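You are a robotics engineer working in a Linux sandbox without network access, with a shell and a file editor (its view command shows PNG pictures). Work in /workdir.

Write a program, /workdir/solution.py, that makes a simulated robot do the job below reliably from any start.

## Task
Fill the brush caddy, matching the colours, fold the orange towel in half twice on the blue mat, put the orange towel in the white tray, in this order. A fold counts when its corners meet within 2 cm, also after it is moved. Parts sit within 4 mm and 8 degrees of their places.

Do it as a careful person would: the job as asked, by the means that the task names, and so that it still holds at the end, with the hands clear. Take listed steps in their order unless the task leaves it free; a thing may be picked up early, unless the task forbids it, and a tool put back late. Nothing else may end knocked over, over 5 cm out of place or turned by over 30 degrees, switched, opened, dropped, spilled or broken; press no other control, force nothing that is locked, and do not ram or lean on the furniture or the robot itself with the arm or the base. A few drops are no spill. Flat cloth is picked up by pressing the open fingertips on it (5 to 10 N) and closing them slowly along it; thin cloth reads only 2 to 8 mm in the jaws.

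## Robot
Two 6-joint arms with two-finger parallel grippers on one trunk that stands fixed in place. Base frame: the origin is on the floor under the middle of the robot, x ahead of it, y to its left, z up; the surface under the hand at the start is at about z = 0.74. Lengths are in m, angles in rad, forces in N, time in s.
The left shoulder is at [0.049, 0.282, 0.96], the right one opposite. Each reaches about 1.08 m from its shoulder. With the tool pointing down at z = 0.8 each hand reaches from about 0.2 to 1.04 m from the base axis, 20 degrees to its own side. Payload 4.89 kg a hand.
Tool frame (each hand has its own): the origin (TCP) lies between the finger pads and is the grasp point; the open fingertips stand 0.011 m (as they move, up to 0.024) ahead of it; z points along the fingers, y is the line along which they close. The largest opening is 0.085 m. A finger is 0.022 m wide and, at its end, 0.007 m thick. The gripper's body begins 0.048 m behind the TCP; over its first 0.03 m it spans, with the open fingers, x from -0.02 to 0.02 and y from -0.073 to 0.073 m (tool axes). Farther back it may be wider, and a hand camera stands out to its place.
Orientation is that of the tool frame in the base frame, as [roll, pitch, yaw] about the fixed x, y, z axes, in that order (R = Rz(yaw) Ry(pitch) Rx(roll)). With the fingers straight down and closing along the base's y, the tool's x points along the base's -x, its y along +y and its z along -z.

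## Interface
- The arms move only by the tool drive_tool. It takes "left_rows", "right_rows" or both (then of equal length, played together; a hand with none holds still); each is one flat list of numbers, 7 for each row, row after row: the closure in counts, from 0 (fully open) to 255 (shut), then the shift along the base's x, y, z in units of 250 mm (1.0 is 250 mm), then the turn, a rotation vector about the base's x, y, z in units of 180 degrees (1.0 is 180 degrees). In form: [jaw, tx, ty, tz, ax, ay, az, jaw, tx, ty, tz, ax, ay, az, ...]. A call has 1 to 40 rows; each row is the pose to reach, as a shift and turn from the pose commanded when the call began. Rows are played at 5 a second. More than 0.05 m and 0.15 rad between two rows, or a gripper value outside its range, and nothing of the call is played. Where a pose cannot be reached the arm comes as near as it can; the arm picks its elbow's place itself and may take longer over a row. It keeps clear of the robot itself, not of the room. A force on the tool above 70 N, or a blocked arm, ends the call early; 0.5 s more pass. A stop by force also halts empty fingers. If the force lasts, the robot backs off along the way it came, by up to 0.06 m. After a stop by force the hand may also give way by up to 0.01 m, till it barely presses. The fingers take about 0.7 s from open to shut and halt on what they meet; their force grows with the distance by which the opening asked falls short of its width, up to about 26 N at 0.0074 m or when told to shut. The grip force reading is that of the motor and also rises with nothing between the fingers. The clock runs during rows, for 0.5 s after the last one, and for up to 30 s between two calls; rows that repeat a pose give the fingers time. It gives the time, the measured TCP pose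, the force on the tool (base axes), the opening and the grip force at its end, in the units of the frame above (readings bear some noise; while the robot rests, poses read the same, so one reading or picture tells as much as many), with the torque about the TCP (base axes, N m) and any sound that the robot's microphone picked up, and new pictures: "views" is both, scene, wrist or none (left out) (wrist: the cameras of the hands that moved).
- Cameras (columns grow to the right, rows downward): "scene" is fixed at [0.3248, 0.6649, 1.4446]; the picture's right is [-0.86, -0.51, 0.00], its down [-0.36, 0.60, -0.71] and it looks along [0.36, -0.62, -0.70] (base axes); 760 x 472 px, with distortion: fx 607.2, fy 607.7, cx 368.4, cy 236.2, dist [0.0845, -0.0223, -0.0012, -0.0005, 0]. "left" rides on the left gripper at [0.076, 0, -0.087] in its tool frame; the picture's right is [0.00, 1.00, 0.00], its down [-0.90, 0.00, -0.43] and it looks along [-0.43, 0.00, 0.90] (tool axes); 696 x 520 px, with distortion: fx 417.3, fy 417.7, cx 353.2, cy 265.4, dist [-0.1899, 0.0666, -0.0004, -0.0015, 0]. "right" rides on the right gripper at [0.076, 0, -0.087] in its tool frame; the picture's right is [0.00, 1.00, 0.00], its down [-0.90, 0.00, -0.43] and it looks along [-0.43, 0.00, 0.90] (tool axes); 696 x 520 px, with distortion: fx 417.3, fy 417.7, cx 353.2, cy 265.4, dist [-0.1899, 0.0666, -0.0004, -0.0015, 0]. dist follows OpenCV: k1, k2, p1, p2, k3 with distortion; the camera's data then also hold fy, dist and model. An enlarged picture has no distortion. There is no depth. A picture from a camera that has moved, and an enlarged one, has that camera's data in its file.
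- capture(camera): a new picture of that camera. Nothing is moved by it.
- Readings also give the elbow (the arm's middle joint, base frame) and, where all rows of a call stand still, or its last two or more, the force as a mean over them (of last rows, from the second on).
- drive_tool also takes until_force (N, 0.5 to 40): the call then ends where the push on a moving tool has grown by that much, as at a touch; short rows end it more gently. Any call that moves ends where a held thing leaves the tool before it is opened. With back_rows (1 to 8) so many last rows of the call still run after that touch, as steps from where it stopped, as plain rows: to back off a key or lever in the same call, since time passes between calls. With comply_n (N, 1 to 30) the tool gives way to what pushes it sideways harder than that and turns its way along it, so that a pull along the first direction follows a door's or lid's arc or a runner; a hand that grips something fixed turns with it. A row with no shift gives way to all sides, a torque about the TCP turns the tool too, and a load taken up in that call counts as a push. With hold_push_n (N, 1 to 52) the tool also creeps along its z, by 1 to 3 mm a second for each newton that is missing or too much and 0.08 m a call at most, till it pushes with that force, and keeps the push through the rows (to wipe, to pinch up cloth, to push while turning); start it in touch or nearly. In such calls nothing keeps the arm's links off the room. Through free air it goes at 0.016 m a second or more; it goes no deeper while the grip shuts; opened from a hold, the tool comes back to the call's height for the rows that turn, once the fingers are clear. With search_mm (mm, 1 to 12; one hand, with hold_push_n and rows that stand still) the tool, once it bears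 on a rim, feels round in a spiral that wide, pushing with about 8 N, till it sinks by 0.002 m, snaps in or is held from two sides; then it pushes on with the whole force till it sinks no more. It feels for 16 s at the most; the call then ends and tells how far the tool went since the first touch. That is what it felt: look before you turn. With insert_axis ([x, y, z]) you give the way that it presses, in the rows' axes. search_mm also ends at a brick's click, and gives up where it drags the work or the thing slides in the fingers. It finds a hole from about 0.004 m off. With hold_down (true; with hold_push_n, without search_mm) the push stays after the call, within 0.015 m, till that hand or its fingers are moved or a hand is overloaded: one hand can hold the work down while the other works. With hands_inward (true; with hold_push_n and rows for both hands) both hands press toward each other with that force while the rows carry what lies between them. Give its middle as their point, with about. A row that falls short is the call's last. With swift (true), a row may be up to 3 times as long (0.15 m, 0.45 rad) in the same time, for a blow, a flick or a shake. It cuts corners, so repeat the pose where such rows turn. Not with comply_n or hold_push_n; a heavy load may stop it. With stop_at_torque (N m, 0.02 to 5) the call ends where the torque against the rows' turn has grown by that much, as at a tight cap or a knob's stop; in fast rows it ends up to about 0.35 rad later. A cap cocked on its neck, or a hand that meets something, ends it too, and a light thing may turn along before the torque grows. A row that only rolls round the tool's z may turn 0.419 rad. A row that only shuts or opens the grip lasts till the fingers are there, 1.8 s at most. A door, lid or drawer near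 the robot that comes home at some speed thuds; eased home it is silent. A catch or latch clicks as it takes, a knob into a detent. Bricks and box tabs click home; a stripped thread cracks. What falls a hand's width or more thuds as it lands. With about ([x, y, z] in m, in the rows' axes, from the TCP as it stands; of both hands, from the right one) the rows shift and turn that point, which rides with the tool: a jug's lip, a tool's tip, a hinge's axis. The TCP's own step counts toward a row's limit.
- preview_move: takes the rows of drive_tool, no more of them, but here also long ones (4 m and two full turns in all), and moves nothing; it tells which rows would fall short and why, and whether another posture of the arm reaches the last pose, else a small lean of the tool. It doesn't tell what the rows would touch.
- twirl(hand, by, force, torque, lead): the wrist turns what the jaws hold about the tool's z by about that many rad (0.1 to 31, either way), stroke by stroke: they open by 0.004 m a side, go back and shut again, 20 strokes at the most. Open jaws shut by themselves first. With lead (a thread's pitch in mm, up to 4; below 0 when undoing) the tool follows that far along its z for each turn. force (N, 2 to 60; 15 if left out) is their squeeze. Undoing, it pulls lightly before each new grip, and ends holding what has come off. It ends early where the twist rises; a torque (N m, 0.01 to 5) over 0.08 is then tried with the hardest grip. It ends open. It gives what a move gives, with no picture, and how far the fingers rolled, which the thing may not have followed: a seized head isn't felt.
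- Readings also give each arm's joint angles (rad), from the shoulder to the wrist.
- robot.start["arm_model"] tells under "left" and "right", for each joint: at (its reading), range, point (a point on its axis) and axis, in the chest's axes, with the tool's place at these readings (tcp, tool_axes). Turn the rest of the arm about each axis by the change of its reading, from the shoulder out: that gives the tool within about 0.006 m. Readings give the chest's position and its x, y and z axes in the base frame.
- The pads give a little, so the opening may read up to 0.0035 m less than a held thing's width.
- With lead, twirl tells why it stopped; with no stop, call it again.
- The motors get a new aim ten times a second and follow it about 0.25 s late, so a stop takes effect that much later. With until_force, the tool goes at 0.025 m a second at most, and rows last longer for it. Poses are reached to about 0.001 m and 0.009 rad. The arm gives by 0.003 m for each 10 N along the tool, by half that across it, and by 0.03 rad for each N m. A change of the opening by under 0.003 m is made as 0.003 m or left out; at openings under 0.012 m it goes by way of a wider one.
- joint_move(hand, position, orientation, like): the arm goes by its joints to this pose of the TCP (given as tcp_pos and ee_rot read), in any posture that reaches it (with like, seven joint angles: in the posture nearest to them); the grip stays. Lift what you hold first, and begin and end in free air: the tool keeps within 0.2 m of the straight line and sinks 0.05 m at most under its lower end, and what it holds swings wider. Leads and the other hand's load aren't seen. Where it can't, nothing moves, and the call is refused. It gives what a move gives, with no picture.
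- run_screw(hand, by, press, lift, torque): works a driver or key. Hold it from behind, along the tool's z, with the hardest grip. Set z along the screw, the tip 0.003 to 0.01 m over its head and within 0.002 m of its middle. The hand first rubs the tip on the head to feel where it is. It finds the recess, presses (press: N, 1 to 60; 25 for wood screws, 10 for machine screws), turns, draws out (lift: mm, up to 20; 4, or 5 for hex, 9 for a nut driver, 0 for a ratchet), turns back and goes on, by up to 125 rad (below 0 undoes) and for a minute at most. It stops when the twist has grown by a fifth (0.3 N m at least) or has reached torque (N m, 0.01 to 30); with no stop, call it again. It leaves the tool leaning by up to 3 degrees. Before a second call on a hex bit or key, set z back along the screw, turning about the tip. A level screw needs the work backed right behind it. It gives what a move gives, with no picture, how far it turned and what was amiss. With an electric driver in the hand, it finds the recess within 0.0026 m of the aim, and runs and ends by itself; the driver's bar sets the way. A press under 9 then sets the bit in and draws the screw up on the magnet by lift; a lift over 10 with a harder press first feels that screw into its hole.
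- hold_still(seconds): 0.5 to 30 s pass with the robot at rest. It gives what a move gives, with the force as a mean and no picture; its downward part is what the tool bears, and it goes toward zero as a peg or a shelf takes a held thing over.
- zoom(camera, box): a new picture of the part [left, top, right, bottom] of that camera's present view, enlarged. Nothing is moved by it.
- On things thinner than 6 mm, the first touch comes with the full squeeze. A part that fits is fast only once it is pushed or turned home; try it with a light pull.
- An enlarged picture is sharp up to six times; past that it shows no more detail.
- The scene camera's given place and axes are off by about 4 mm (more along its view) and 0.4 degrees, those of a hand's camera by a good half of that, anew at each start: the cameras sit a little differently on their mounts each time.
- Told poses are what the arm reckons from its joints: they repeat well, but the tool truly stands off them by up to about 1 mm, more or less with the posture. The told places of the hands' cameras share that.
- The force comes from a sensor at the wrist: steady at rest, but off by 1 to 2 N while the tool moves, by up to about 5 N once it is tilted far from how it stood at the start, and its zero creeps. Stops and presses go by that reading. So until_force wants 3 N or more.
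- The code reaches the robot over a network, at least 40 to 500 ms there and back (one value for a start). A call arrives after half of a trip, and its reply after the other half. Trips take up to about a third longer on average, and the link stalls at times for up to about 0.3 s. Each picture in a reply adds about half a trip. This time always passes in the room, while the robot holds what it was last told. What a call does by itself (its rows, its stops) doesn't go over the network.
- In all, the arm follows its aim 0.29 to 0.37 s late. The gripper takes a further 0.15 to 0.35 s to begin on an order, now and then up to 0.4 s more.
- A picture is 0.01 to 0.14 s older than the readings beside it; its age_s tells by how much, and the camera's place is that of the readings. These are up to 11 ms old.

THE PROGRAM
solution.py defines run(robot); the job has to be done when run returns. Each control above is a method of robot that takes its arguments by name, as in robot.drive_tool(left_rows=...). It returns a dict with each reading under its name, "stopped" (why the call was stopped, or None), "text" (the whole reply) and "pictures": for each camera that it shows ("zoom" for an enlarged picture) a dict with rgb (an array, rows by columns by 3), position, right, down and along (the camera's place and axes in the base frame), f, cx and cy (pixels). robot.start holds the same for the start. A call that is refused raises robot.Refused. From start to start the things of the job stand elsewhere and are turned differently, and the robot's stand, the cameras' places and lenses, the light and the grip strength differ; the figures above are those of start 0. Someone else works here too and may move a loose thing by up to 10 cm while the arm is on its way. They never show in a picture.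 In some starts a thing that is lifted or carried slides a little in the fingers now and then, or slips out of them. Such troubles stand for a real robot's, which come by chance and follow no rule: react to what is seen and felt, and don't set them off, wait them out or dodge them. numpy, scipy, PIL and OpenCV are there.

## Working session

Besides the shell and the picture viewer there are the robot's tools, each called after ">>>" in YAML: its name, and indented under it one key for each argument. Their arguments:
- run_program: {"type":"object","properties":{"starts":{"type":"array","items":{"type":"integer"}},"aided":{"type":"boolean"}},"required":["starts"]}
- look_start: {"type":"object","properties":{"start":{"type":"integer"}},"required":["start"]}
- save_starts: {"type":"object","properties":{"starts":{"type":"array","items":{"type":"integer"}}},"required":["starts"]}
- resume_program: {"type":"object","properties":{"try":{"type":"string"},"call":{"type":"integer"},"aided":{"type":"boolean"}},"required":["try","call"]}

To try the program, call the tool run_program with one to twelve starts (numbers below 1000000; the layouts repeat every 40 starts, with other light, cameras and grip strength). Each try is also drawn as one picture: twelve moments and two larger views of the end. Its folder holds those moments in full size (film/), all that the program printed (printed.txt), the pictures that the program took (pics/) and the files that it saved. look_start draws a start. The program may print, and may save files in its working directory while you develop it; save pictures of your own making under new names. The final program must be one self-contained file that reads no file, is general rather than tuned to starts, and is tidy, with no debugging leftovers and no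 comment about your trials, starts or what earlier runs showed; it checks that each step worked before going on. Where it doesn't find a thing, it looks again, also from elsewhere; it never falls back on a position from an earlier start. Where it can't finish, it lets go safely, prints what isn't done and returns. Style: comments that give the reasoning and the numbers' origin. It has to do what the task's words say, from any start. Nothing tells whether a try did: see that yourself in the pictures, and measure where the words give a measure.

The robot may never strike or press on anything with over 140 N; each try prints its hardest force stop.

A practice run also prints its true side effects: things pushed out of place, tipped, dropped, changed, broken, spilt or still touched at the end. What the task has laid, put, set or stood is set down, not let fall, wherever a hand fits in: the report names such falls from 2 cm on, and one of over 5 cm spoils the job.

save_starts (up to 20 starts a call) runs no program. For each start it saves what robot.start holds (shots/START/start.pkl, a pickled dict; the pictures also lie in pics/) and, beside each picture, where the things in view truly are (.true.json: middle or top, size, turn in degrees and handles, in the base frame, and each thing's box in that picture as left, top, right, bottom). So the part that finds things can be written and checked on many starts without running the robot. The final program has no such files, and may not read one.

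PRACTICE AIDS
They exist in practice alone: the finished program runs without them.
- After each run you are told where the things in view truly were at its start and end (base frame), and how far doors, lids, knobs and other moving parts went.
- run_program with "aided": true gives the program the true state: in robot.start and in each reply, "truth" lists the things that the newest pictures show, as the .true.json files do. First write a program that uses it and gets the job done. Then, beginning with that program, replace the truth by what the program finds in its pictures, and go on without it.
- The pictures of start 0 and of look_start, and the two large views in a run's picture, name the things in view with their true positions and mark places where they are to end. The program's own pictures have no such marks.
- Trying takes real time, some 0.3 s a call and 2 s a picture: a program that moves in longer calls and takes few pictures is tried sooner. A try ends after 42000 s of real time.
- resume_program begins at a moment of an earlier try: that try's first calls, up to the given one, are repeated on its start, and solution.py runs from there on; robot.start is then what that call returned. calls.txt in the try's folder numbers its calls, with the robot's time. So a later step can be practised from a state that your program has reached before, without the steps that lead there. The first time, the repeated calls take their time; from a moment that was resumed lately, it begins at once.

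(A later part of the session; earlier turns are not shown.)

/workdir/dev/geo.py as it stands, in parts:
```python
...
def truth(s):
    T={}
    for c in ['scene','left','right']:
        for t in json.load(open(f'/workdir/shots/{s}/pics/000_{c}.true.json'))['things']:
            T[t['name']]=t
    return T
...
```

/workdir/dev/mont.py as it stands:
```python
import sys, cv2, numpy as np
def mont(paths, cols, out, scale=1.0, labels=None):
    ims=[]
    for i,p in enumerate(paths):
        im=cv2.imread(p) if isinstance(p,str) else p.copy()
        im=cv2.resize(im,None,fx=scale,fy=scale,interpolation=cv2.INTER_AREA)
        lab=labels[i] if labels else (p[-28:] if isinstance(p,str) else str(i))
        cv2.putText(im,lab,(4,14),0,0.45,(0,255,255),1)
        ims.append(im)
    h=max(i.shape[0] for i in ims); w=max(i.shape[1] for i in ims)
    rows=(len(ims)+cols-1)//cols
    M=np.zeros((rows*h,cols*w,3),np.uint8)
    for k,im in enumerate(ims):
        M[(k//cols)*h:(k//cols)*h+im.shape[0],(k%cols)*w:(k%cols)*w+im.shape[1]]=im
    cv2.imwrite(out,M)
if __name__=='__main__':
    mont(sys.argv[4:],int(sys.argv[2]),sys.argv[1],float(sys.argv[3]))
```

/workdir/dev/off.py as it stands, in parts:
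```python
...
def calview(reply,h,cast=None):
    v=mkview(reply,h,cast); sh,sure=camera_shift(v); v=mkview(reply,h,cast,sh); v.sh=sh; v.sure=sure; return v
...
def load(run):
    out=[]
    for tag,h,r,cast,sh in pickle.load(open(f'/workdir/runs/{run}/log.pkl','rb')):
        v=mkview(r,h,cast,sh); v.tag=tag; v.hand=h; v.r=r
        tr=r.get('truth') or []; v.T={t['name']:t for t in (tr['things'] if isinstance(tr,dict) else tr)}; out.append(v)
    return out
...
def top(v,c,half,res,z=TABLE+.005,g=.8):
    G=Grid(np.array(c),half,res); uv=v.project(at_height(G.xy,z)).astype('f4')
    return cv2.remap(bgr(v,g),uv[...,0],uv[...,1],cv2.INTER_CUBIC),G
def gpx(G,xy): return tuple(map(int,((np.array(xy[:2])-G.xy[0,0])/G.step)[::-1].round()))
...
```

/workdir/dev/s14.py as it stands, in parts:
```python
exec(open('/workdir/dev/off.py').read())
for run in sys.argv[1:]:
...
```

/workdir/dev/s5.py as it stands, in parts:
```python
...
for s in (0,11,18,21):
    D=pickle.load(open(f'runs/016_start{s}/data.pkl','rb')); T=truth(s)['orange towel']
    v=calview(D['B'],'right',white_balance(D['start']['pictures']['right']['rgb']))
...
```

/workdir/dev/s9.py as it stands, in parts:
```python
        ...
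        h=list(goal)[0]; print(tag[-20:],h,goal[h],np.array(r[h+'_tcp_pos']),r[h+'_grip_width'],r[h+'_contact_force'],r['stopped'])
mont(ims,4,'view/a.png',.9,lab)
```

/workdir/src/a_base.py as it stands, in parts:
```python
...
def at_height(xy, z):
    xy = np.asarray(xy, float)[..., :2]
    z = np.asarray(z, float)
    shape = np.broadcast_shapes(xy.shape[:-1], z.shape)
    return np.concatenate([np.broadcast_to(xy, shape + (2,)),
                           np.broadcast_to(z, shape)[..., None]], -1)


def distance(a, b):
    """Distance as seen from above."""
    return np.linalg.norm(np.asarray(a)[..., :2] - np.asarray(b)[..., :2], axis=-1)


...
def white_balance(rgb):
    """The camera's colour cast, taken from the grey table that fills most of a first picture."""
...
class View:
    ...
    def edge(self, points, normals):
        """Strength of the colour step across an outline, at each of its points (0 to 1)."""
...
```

>>> run_program:
  starts: [18]

```text
start 18: the program ran to its end; ended at 58 s after 109 calls; force stops 0; side effects: none; picture: runs/023_start18/film.png
truly, at the start (base frame, m): brush caddy middle [0.551, 0.066, 0.758], turned -11.0 degrees; red dauber brush middle [0.253, 0.104, 0.784], turned -151.0 degrees; green dauber brush middle [0.349, -0.036, 0.784], turned 87.0 degrees; yellow dauber brush middle [0.509, -0.052, 0.784], turned 176.0 degrees; black dauber brush middle [0.273, 0.017, 0.784], turned 76.0 degrees; teal bottle middle [0.288, -0.065, 0.79], turned 22.0 degrees; purple bottle middle [0.392, 0.109, 0.79], turned 157.0 degrees; orange towel middle [0.511, -0.35, 0.761], its own corners [[0.439, -0.264, 0.743], [0.442, -0.385, 0.743], [0.545, -0.486, 0.743], [0.47, -0.297, 0.789]], 27% lying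 open; blue mat top [0.445, -0.33, 0.74], turned 90.0 degrees; tray top [0.405, -0.68, 0.744], turned -90.0 degrees; white tray middle [0.405, -0.68, 0.755], turned -90.0 degrees
truly, at the end (base frame, m): brush caddy middle [0.551, 0.066, 0.758], turned -11.0 degrees; red dauber brush middle [0.253, 0.104, 0.784], turned -151.0 degrees; green dauber brush middle [0.349, -0.036, 0.784], turned 87.0 degrees; yellow dauber brush middle [0.509, -0.052, 0.784], turned 176.0 degrees; black dauber brush middle [0.273, 0.017, 0.784], turned 76.0 degrees; teal bottle middle [0.288, -0.065, 0.79], turned 22.0 degrees; purple bottle middle [0.392, 0.109, 0.79], turned 157.0 degrees; orange towel middle [0.511, -0.35, 0.761], its own corners [[0.439, -0.264, 0.743], [0.442, -0.385, 0.743], [0.545, -0.486, 0.743], [0.47, -0.297, 0.789]], 27% lying open; blue mat top [0.445, -0.33, 0.74], turned 90.0 degrees; tray top [0.405, -0.68, 0.744], turned -90.0 degrees; white tray middle [0.405, -0.68, 0.755], turned -90.0 degrees
{'stopped': None, 'text': "right hand would fall short: row 2 (row 2: the arm would meet the robot's body; short by 0.123 m and 0.0 rad; no clear posture reaches the last pose from here; it does with the tool turned by [0.0, 0.524, 0.0] rad about the base axes)", 'right hand would fall short': "row 2 (row 2: the arm would meet the robot's body; short by 0.123 m and 0.0 rad; no clear posture reaches the last pose from here; it does with the tool turned by [0.0, 0.524, 0.0] rad about the base axes)", 'pictures': {}}
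every row is in reach
right 0 -0.65:0.20b/- -0.58:0.28b/- -0.50:0.31b/0.23b -0.42:0.33b/0.26b -0.35:0.32b/0.19b -0.25:0.27b/- -0.15:0.17b/- -0.05:0.17b/-
right -45 -0.65:0.20b/- -0.58:0.28b/- -0.50:0.31b/0.23b -0.42:0.33b/0.26b -0.35:0.32b/0.19b -0.25:0.27b/- -0.15:0.21b/- -0.05:0.21b/-
right -90 -0.65:0.20b/- -0.58:0.27b/- -0.50:0.31b/0.23b -0.42:0.33b/0.26b -0.35:0.32b/0.19b -0.25:0.27b/- -0.15:0.23b/- -0.05:0.23b/-
right -110 -0.65:0.20b/- -0.58:0.27b/- -0.50:0.31b/0.23b -0.42:0.33b/0.26b -0.35:0.32b/0.19b -0.25:0.27b/- -0.15:0.23b/- -0.05:0.23b/-
left 0 0.10:0.17b/- 0.00:0.17b/- -0.10:0.17b/- -0.20:0.17b/0.24o -0.30:0.28o/0.42?
left 45 0.10:0.21b/- 0.00:0.21b/- -0.10:0.21b/- -0.20:0.21b/0.24o -0.30:0.28o/0.42?
left 90 0.10:0.23b/- 0.00:0.23b/- -0.10:0.23b/- -0.20:0.23b/0.23o -0.30:0.28o/0.42?
left 110 0.10:0.23b/- 0.00:0.23b/- -0.10:0.23b/- -0.20:0.23b/0.23o -0.30:0.28o/0.42?
```

```bash
cd /workdir && cat > dev/s15.py <<'E'
exec(open('/workdir/dev/off.py').read())
from collections import Counter
M=Counter(); near=[]
for s in range(40):
    T=truth(s); M[tuple(T['blue mat']['top'][:2])]+=1
    near.append((round(float(min(distance(t['centre'],[.06,.42]) for k,t in T.items() if 'brush' in k or 'bottle' in k)),3),s))
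print(sorted(M.items())); print(sorted(near)[:6]); print(truth(0)['white tray'])
ims=[];lab=[]
for s in (0,11,18,21):
    D=pickle.load(open(f'runs/016_start{s}/data.pkl','rb')); T=truth(s); c=np.array(T['blue mat']['top'][:2])+[-.04,-.35]
    v=calview(D['A'],'right',white_balance(D['start']['pictures']['right']['rgb']))
    im,G=top(v,c,.17,.0008,z=.77,g=1); ims.append(im); lab.append(f'{s} {v.origin[:2]-c}')
    P=at_height(G.xy,.77); e=np.maximum(v.edge(P,np.array([1.,0,0])),v.edge(P,np.array([0,1.,0]))); e=cv2.cvtColor((np.clip(e*2.5,0,1)*255).astype('u1'),8)
    cv2.rectangle(e,gpx(G,c-.1175),gpx(G,c+.1175),(0,0,255),1); ims.append(e); lab.append('')
mont(ims,4,'view/a.png',1,lab)
E
python3 dev/s15.py
```

```text
[((0.445, -0.33), 1), ((0.495, -0.08), 2), ((0.545, -0.13), 1), ((0.595, -0.38), 1), ((0.595, -0.18), 1), ((0.595, -0.08), 4), ((0.645, -0.13), 5), ((0.645, -0.08), 3), ((0.695, -0.13), 1), ((0.695, -0.08), 12), ((0.745, -0.18), 1), ((0.745, -0.13), 2), ((0.745, -0.08), 3), ((0.795, -0.13), 1), ((0.795, -0.08), 2)]
[(0.251, 24), (0.273, 5), (0.37, 18), (0.376, 14), (0.385, 13), (0.387, 1)]
{'name': 'white tray', 'centre': [0.655, -0.43, 0.755], 'size': [0.235, 0.235, 0.03], 'yaw': -90.0, 'tilt': 0, 'foot_top_z': [0.74, 0.77], 'box': [-10, 180, 251, 395]}
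```

View /workdir/view/a.png

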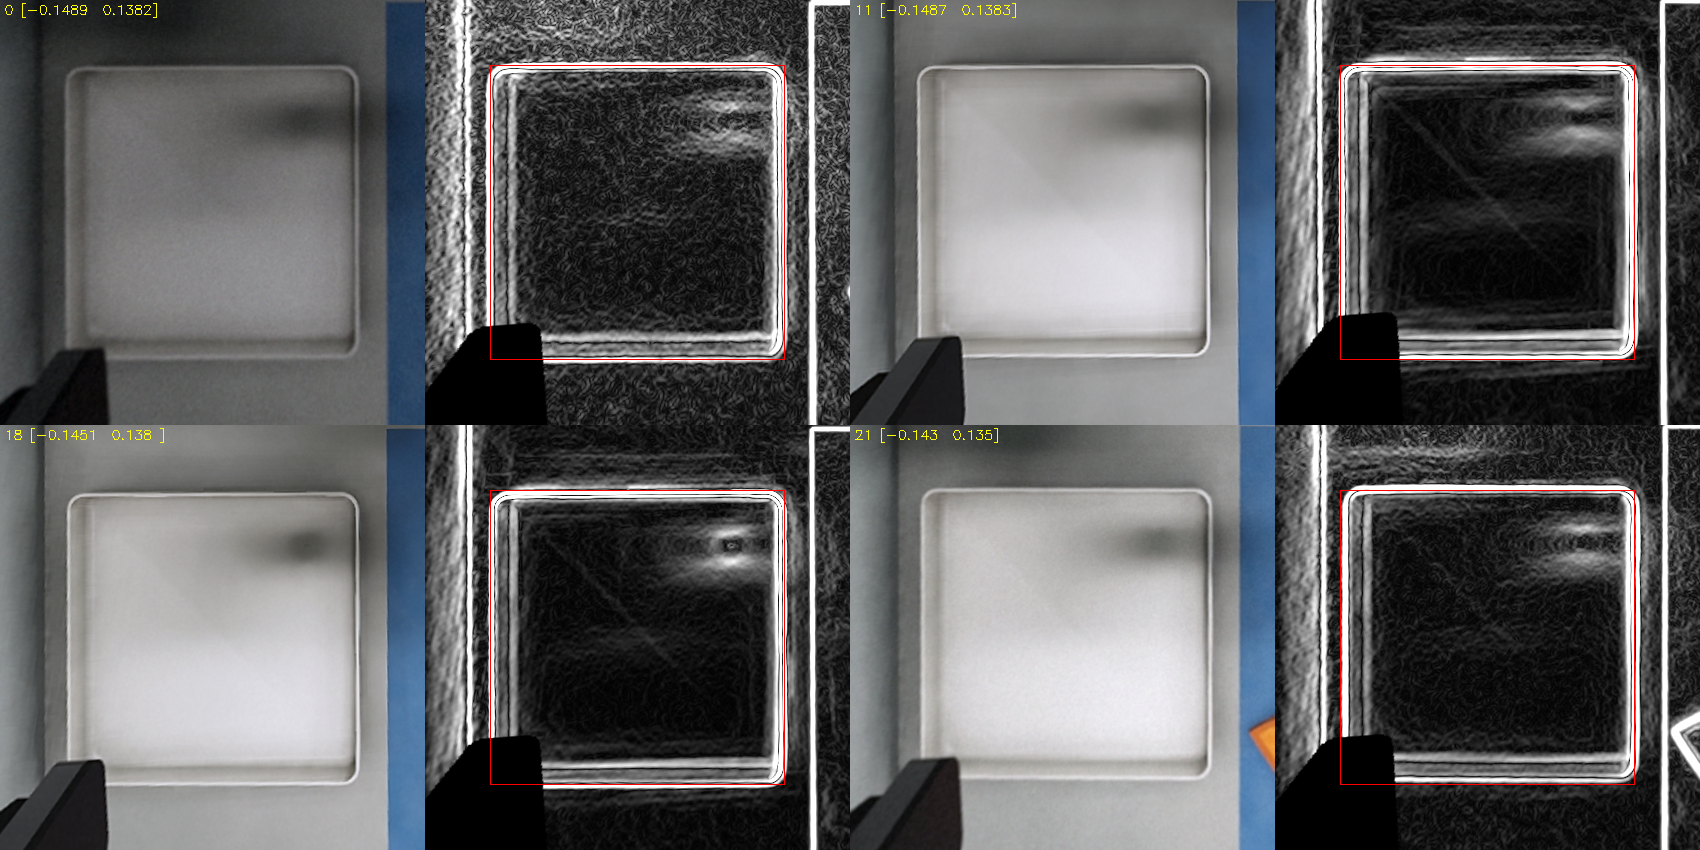

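```bash
cd /workdir && ls && wc -l src/*.py dev/*.py && cat src/a_base.py src/b_rig.py
```

```text
dev
pics
runs
shots
solution.py
src
start0
view
   239 src/a_base.py
   149 src/b_rig.py
   253 src/c_caddyvision.py
   401 src/d_caddy.py
    93 src/e_towelvision.py
   225 src/f_towel.py
    19 dev/c1.py
    25 dev/e1.py
    26 dev/e2.py
    28 dev/e3.py
    17 dev/e4.py
    21 dev/e5.py
     3 dev/e6.py
    20 dev/e7.py
     3 dev/e8.py
    28 dev/geo.py
    30 dev/hooks.py
   243 dev/lib0.py
    17 dev/mont.py
    42 dev/off.py
    11 dev/s1.py
     6 dev/s10.py
    30 dev/s11.py
    21 dev/s12.py
    20 dev/s13.py
     8 dev/s14.py
    15 dev/s15.py
    17 dev/s2.py
     5 dev/s3.py
    18 dev/s4.py
    23 dev/s5.py
    43 dev/s6.py
    18 dev/s7.py
    13 dev/s8.py
     8 dev/s9.py
    13 dev/t1.py
    15 dev/t2.py
    28 dev/t3.py
    45 dev/t4.py
     7 dev/t5.py
    44 dev/t6.py
    17 dev/t7.py
    17 dev/t8.py
     9 dev/t9.py
    30 dev/tail1.py
    22 dev/tail2.py
    16 dev/tail3.py
    21 dev/tail4.py
  2422 total
"""Fill the brush caddy, fold the orange towel twice on the mat, put it in the tray.

Everything is found with the two wrist cameras. Lengths are in m, angles in rad,
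places in the base frame.
"""
import itertools

import cv2
import numpy as np
from scipy import ndimage, optimize
from scipy.spatial.transform import Rotation

HANDS = ("left", "right")
TABLE = 0.74        # height of the table; mat and table are flush
OPEN = 0.085        # largest opening of the jaws
UP = np.array([0.0, 0.0, 1.0])


class Failed(Exception):
    """A step did not work; the text says what was seen or felt."""


# ---------------------------------------------------------------- geometry

def unit(v):
    v = np.asarray(v, float)
    return v / np.maximum(np.linalg.norm(v, axis=-1, keepdims=True), 1e-9)


def heading(angle):
    return np.stack([np.cos(angle), np.sin(angle)], -1)


def bearing(v):
    return float(np.arctan2(v[1], v[0]))


def left_of(v):
    v = np.asarray(v, float)
    return np.stack([-v[..., 1], v[..., 0]], -1)


def wrap(angle, about=0.0):
    """The same angle, within half a turn of `about`."""
    return (angle - about + np.pi) % (2 * np.pi) - np.pi + about


def at_height(xy, z):
    xy = np.asarray(xy, float)[..., :2]
    z = np.asarray(z, float)
    shape = np.broadcast_shapes(xy.shape[:-1], z.shape)
    return np.concatenate([np.broadcast_to(xy, shape + (2,)),
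                           np.broadcast_to(z, shape)[..., None]], -1)


def distance(a, b):
    """Distance as seen from above."""
    return np.linalg.norm(np.asarray(a)[..., :2] - np.asarray(b)[..., :2], axis=-1)


def ramp(x, zero, one):
    """A soft threshold: 0 at `zero`, 1 at `one`."""
    return np.clip((x - zero) / (one - zero), 0, 1)


def tip_ahead(opening):
    """How far the fingertips stand ahead of the TCP (felt on the table at these openings)."""
    return float(np.interp(opening, [0, 0.025, 0.045, 0.065, OPEN],
                           [0.0245, 0.024, 0.0221, 0.018, 0.0113]))


class Pose:
    """A TCP place with the fingers down, turned by `yaw`, then leant.

    At yaw 0 the jaws close along y and the camera is on the robot's side. The fingers point
    toward the level vector `lean`, whose length is the angle. With `ahead`, `pos` is the
    place of the point that far along the fingers instead of the TCP's.
    """

    def __init__(self, pos, yaw=0.0, lean=(0.0, 0.0), ahead=0.0):
        self.yaw = float(yaw)
        self.lean = np.array(lean, float)
        turn = Rotation.from_rotvec([self.lean[1], -self.lean[0], 0])
        turn = turn * Rotation.from_rotvec(UP * yaw)
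        self.rot = turn.as_matrix() @ np.diag([-1.0, 1.0, -1.0])
        self.pos = np.array(pos, float) - ahead * self.rot[:, 2]

    @staticmethod
    def of(pos, rot, near_yaw):
        fingers = rot[:, 2]
        lean = unit(fingers[:2]) * np.arccos(np.clip(-fingers[2], -1, 1))
        across = Rotation.from_rotvec([-lean[1], lean[0], 0]).apply(rot[:, 1])
        return Pose(pos, wrap(bearing(across) - np.pi / 2, near_yaw), lean)

    def point(self, ahead):
        return self.pos + ahead * self.rot[:, 2]

    def shifted(self, by):
        return Pose(self.pos + by, self.yaw, self.lean)

    def toward(self, other, part):
        return Pose(self.pos + part * (other.pos - self.pos),
                    self.yaw + part * (other.yaw - self.yaw),
                    self.lean + part * (other.lean - self.lean))


def climb(score, start, steps, rounds=4):
    """Hill climbing on a grid that is halved `rounds` times. Gives the best place and score."""
    best, steps = np.array(start, float), np.array(steps, float)
    top = score(best)
    for _ in range(rounds):
        for _ in range(12):
            trials = [best + sign * step for step in np.diag(steps) for sign in (-1, 1)]
            values = [score(trial) for trial in trials]
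            if max(values) <= top:
                break
            best, top = trials[int(np.argmax(values))], max(values)
        steps = steps / 2
    return best, top


# ---------------------------------------------------------------- pictures

# Hue (degrees), its tolerance and the least saturation of each colour after white balance,
# measured on the things themselves under many lights.
COLOURS = {
    "red": (2, 11, 0.28), "yellow": (46, 7, 0.46), "green": (130, 26, 0.18),
    "teal": (185, 15, 0.2), "purple": (274, 26, 0.2),
    "wood": (34, 8, 0.25), "blue": (213, 12, 0.35), "orange": (20, 16, 0.5),
}


def white_balance(rgb):
    """The camera's colour cast, taken from the grey table that fills most of a first picture."""
    pixels = rgb[::4, ::4].reshape(-1, 3).astype(float) + 1
    cast = np.ones(3)
    for greyness in (0.3, 0.15, 0.08):
        even = pixels / cast
        grey = (even.min(1) > (1 - greyness) * even.max(1)) & (even.max(1) > 50)
        if grey.sum() > 200:
            cast = np.median(pixels[grey] / pixels[grey].mean(1, keepdims=True), 0)
    return cast


def finger_boxes(opening):
    """Boxes (tool axes: low corner, high corner) round the finger on the tool's +y side."""
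    half, tip = opening / 2, tip_ahead(opening)
    return [((-0.011, half, tip - 0.04), (0.011, half + 0.008, tip)),
            ((-0.011, half, tip - 0.05), (0.011, half + 0.015, tip - 0.018)),
            ((-0.018, max(half - 0.012, 0), tip - 0.075), (0.018, half + 0.03, tip - 0.043))]


class View:
    """One picture of a wrist camera, with the means to look up places of the room in it."""

    def __init__(self, picture, tool, opening, cast, shift):
        self.tool = tool
        self.origin = np.array(picture["position"]) + tool.rot @ shift
        self.axes = np.array([picture["right"], picture["down"], picture["along"]])
        self.focal = np.array([picture["f"], picture["fy"]])
        self.centre = np.array([picture["cx"], picture["cy"]])
        self.dist = np.array(picture["dist"], float)
        self.rgb = (picture["rgb"] / cast).astype(np.float32)
        soft = cv2.GaussianBlur(self.rgb, (0, 0), 0.8)
        self.hue, self.sat, self.val = cv2.split(cv2.cvtColor(soft, cv2.COLOR_RGB2HSV))
        # In logarithms an edge is as strong in a shadow as in the light; the 8 tames the grain.
        self.log = np.log(soft + 8)
        self.free = np.ones(self.hue.shape, np.float32)
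        for (low, high), side in itertools.product(finger_boxes(opening), (1, -1)):
            corners = np.array(list(itertools.product(*zip(low, high)))) * [1, side, 1]
            self.hide(tool.pos + corners @ tool.rot.T, 6)

    def hide(self, points, rim=0):
        """Leave out what lies in or behind the hull of these points, and `rim` pixels more."""
        pixels = self.project(points)
        hull = cv2.convexHull(pixels.round().astype(np.int32))
        if np.abs(pixels).max() < 5000:
            cv2.fillConvexPoly(self.free, hull, 0)
            cv2.polylines(self.free, [hull], True, 0, 2 * rim + 1)

    def project(self, points):
        seen = (np.asarray(points, float) - self.origin) @ self.axes.T
        flat = seen[..., :2] / np.maximum(seen[..., 2:], 1e-3)
        x, y = flat[..., 0], flat[..., 1]
        r2 = np.minimum(x * x + y * y, 2.0)     # the lens formula holds only inside the picture
        k1, k2, p1, p2, k3 = self.dist
        radial = 1 + r2 * (k1 + r2 * (k2 + r2 * k3))
        skew = np.stack([2 * p1 * x * y + p2 * (r2 + 2 * x * x),
                         2 * p2 * x * y + p1 * (r2 + 2 * y * y)], -1)
        bent = flat * radial[..., None] + skew * (r2 < 2.0)[..., None]
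        return np.clip(bent * self.focal + self.centre, -1e4, 1e4)

    def sample(self, image, points):
        """The values of `image` where these places of the room appear; 0 outside the picture."""
        pixels = self.project(points)
        rows, cols = pixels[..., 1].ravel(), pixels[..., 0].ravel()
        layers = image.reshape(image.shape[:2] + (-1,))
        values = [ndimage.map_coordinates(layers[..., k], [rows, cols], order=1)
                  for k in range(layers.shape[2])]
        return np.stack(values, -1).reshape(pixels.shape[:-1] + image.shape[2:])

    def colour(self, name):
        """For each pixel, from 0 to 1, how well it has this colour."""
        if name in ("black", "dark"):
            grey = self.val[(self.sat < 0.15) & (self.free > 0)]
            share = self.val / (np.percentile(grey, 70) if grey.size > 500 else np.median(self.val))
            has = ramp(share, 0.5, 0.25) * ramp(self.sat, 0.45, 0.3)
            return (has if name == "black" else ramp(share, 0.35, 0.2)).astype(np.float32)
        hue, tolerance, least = COLOURS[name]
        off = np.abs((self.hue - hue + 180) % 360 - 180)
        return ramp(off, 1.25 * tolerance, 0.75 * tolerance) * ramp(self.sat, 0.7 * least, least)

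    def edge(self, points, normals):
        """Strength of the colour step across an outline, at each of its points (0 to 1)."""
        pixel = np.linalg.norm(points - self.origin, axis=-1, keepdims=True) / self.focal[0]
        sides = np.stack([points + normals * pixel, points - normals * pixel])
        outer, inner = self.sample(self.log, sides)
        step = np.linalg.norm(outer - inner, axis=-1)
        return step / (step + 0.4) * self.sample(self.free, sides).min(0)


class Grid:
    """A square of the table as seen from above; rows run along x, columns along y."""

    def __init__(self, centre, half, step):
        self.step = step
        ticks = np.arange(-round(half / step), round(half / step) + 1) * step
        self.xy = np.stack(np.meshgrid(ticks, ticks, indexing="ij"), -1) + centre[:2]

    def best(self, score):
        index = np.unravel_index(np.argmax(score), score.shape)
        return self.xy[index], float(score[index])

    def match(self, image, template):
        """The mean of image times template, with the template's middle on each cell."""
        kernel = (template / np.abs(template).sum()).astype(np.float32)
        return cv2.filter2D(image.astype(np.float32), -1, kernel, borderType=cv2.BORDER_CONSTANT)


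def camera_shift(view):
    """How far (tool axes) the camera truly stands off its told place, and how sure that is.

    The told place is off by up to 4 mm, more than a hole's play. The open fingers are always
    in view, dark against the table, so their outline is slid to where the picture has it.
    """
    # Corners of a pad's outline, fitted to many pictures, and each side's outward direction.
    front, back, tip, inner, outer = 0.0086, -0.0108, 0.0118, 0.0426, 0.0507
    sides = np.array([((front, inner, tip), (front, outer, tip), (1, 0, 1)),
                      ((front, inner, tip), (back, inner, tip), (0, -1, 1)),
                      ((back, inner, tip), (back, inner, tip - 0.036), (-1, -1, 0)),
                      ((front, outer, tip), (front, outer, tip - 0.012), (1, 1, 0))])
    sides = np.concatenate([sides, sides * [1, -1, 1]]) @ view.tool.rot.T
    part = np.linspace(0.15, 0.85, 8)[:, None, None]
    points = view.tool.pos + sides[:, 0] + part * (sides[:, 1] - sides[:, 0])
    rays = unit(points - view.origin)
    normals = unit(sides[:, 2] - rays * np.sum(sides[:, 2] * rays, -1, keepdims=True))
    brightness = view.log.mean(2)

    def score(shift, width):
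        moved = points - view.tool.rot @ shift
        both = np.stack([moved + width * normals, moved - width * normals])
        outside, inside = view.sample(brightness, both)
        return np.clip(outside - inside, 0, 1.2).mean()

    coarse = itertools.product(np.arange(-0.006, 0.0061, 0.0015), repeat=3)
    shift = max(coarse, key=lambda trial: score(trial, 0.001))
    shift, _ = climb(lambda trial: score(trial, 0.0007), shift, [0.0007] * 3, 2)
    return climb(lambda trial: score(trial, 0.0003), shift, [0.0004] * 3, 4)


# ---------------------------------------------------------------- the robot

class Rig:
    """The two arms: moves along poses, reads the hands and takes calibrated pictures."""

    def __init__(self, robot):
        self.robot = robot
        self.reading = robot.start
        self.asked, self.axis, self.cast, self.shift, self.sure = {}, {}, {}, {}, {}
        for hand in HANDS:
            self.asked[hand] = self.opening(hand) if self.opening(hand) > 0.012 else 0.0
            first_joint = robot.start["arm_model"][hand]["point"][0]
            self.axis[hand] = np.add(robot.start["chest position"], first_joint)
            self.cast[hand] = white_balance(robot.start["pictures"][hand]["rgb"])
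            self.shift[hand], self.sure[hand] = np.zeros(3), 0.0

    def pose(self, hand):
        rot = Rotation.from_euler("xyz", self.reading[hand + "_ee_rot"]).as_matrix()
        joints = self.reading[hand + "_joint angles"]
        # The first joint less the last one is about the yaw, with its whole turns.
        return Pose.of(self.reading[hand + "_tcp_pos"], rot, joints[0] - joints[6])

    def opening(self, hand):
        return self.reading[hand + "_grip_width"]

    def force(self, hand):
        return np.array(self.reading[hand + "_contact_force"])

    def outward(self, hand, xy):
        return unit(np.asarray(xy)[:2] - self.axis[hand][:2])

    def spare_reach(self, hand, pose):
        """How much farther the arm could stretch at this pose. Lengths are the arm model's."""
        wrist = pose.point(-0.242)
        out = self.outward(hand, wrist)
        pitch = np.arctan2(pose.rot[:2, 2] @ out, -pose.rot[2, 2])
        level = np.sqrt(max(distance(wrist, self.axis[hand]) ** 2 - 0.127 ** 2, 0))
        rise = wrist[2] - self.axis[hand][2]
        return 0.817 - np.hypot(level - 0.1 * np.cos(pitch), rise - 0.1 * np.sin(pitch))

    def reaching(self, hand, pos, yaw=0.0, lean=(0.0, 0.0), ahead=0.0):
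        """This pose, leant outward as far as the arm needs to get there."""
        for more in np.arange(0, 1.0, 0.025):
            pose = Pose(pos, yaw, lean + more * self.outward(hand, pos), ahead)
            if self.spare_reach(hand, pose) > 0.012:
                break
        return pose

    def view(self, hand):
        """The picture of the last reply if it has one of this hand, else a new one."""
        picture = (self.reading.get("pictures") or {}).get(hand)
        if picture is None:
            picture = self.robot.capture(camera=hand)["pictures"][hand]
        state = picture, self.pose(hand), self.opening(hand), self.cast[hand]
        if self.opening(hand) > OPEN - 0.0005 and self.sure[hand] < 0.8:
            shift, sure = camera_shift(View(*state, np.zeros(3)))
            if sure > max(self.sure[hand], 0.5):
                self.shift[hand], self.sure[hand] = shift, sure
        return View(*state, self.shift[hand])

    def move(self, paths, speed=0.24, turn=0.7, least=1, rest=0, **options):
        """Take each hand through its list of (pose, opening); None keeps either as it is.

        The hands keep in step. A leg takes `least` rows or more, and `rest` rows end the path.
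        The top speeds are just under the 0.05 m and 0.15 rad that a row may have.
        Gives why the robot stopped early, or None.
        """
        now = {hand: (self.pose(hand), self.asked[hand]) for hand in paths}
        base = {hand: now[hand][0] for hand in paths}
        rows = []
        for leg in zip(*paths.values()):
            goal, count = {}, least
            for hand, (pose, opening) in zip(paths, leg):
                old, asked = now[hand]
                pose = pose or old
                goal[hand] = (pose, asked if opening is None else opening)
                angle = np.hypot(pose.yaw - old.yaw, np.linalg.norm(pose.lean - old.lean))
                seconds = max(np.linalg.norm(pose.pos - old.pos) / speed, angle / turn)
                count = max(count, int(np.ceil(5 * seconds - 1e-6)))
            for part in np.arange(1, count + 1) / count:
                rows.append({hand: (now[hand][0].toward(goal[hand][0], part),
                                    now[hand][1] + part * (goal[hand][1] - now[hand][1]))
                             for hand in paths})
            now = goal
        rows += rows[-1:] * rest
        while rows:
            # A call has 40 rows at most; its turns stay under half a turn to be unambiguous.
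            call = list(itertools.takewhile(
                lambda row: all(abs(row[hand][0].yaw - base[hand].yaw) < 2.5 for hand in paths),
                rows[:40]))
            rows = rows[len(call):]
            arguments = {key: value for key, value in options.items()
                         if key != "views" or not rows}
            for hand in paths:
                arguments[hand + "_rows"] = [
                    number for row in call for number in self.row(base[hand], *row[hand])]
                base[hand], self.asked[hand] = call[-1][hand]
            self.reading = self.robot.drive_tool(**arguments)
            if self.reading["stopped"]:
                return self.reading["stopped"]
        return None

    @staticmethod
    def row(base, pose, opening):
        jaw = round(255 * (1 - min(opening, OPEN) / OPEN))
        turn = Rotation.from_matrix(pose.rot @ base.rot.T).as_rotvec()
        return [jaw, *map(float, (pose.pos - base.pos) / 0.25), *map(float, turn / np.pi)]

    def go(self, hand, *poses, opening=None, **options):
        """One hand through these poses; the opening changes on the first leg."""
        return self.move({hand: [(pose, opening) for pose in poses or [None]]}, **options)

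    def look(self, hand, *poses, opening=None):
        """Go there, come to rest so that picture and pose agree, and take a picture."""
        self.go(hand, *poses, opening=opening, rest=1, views="wrist")
        return self.view(hand)
```

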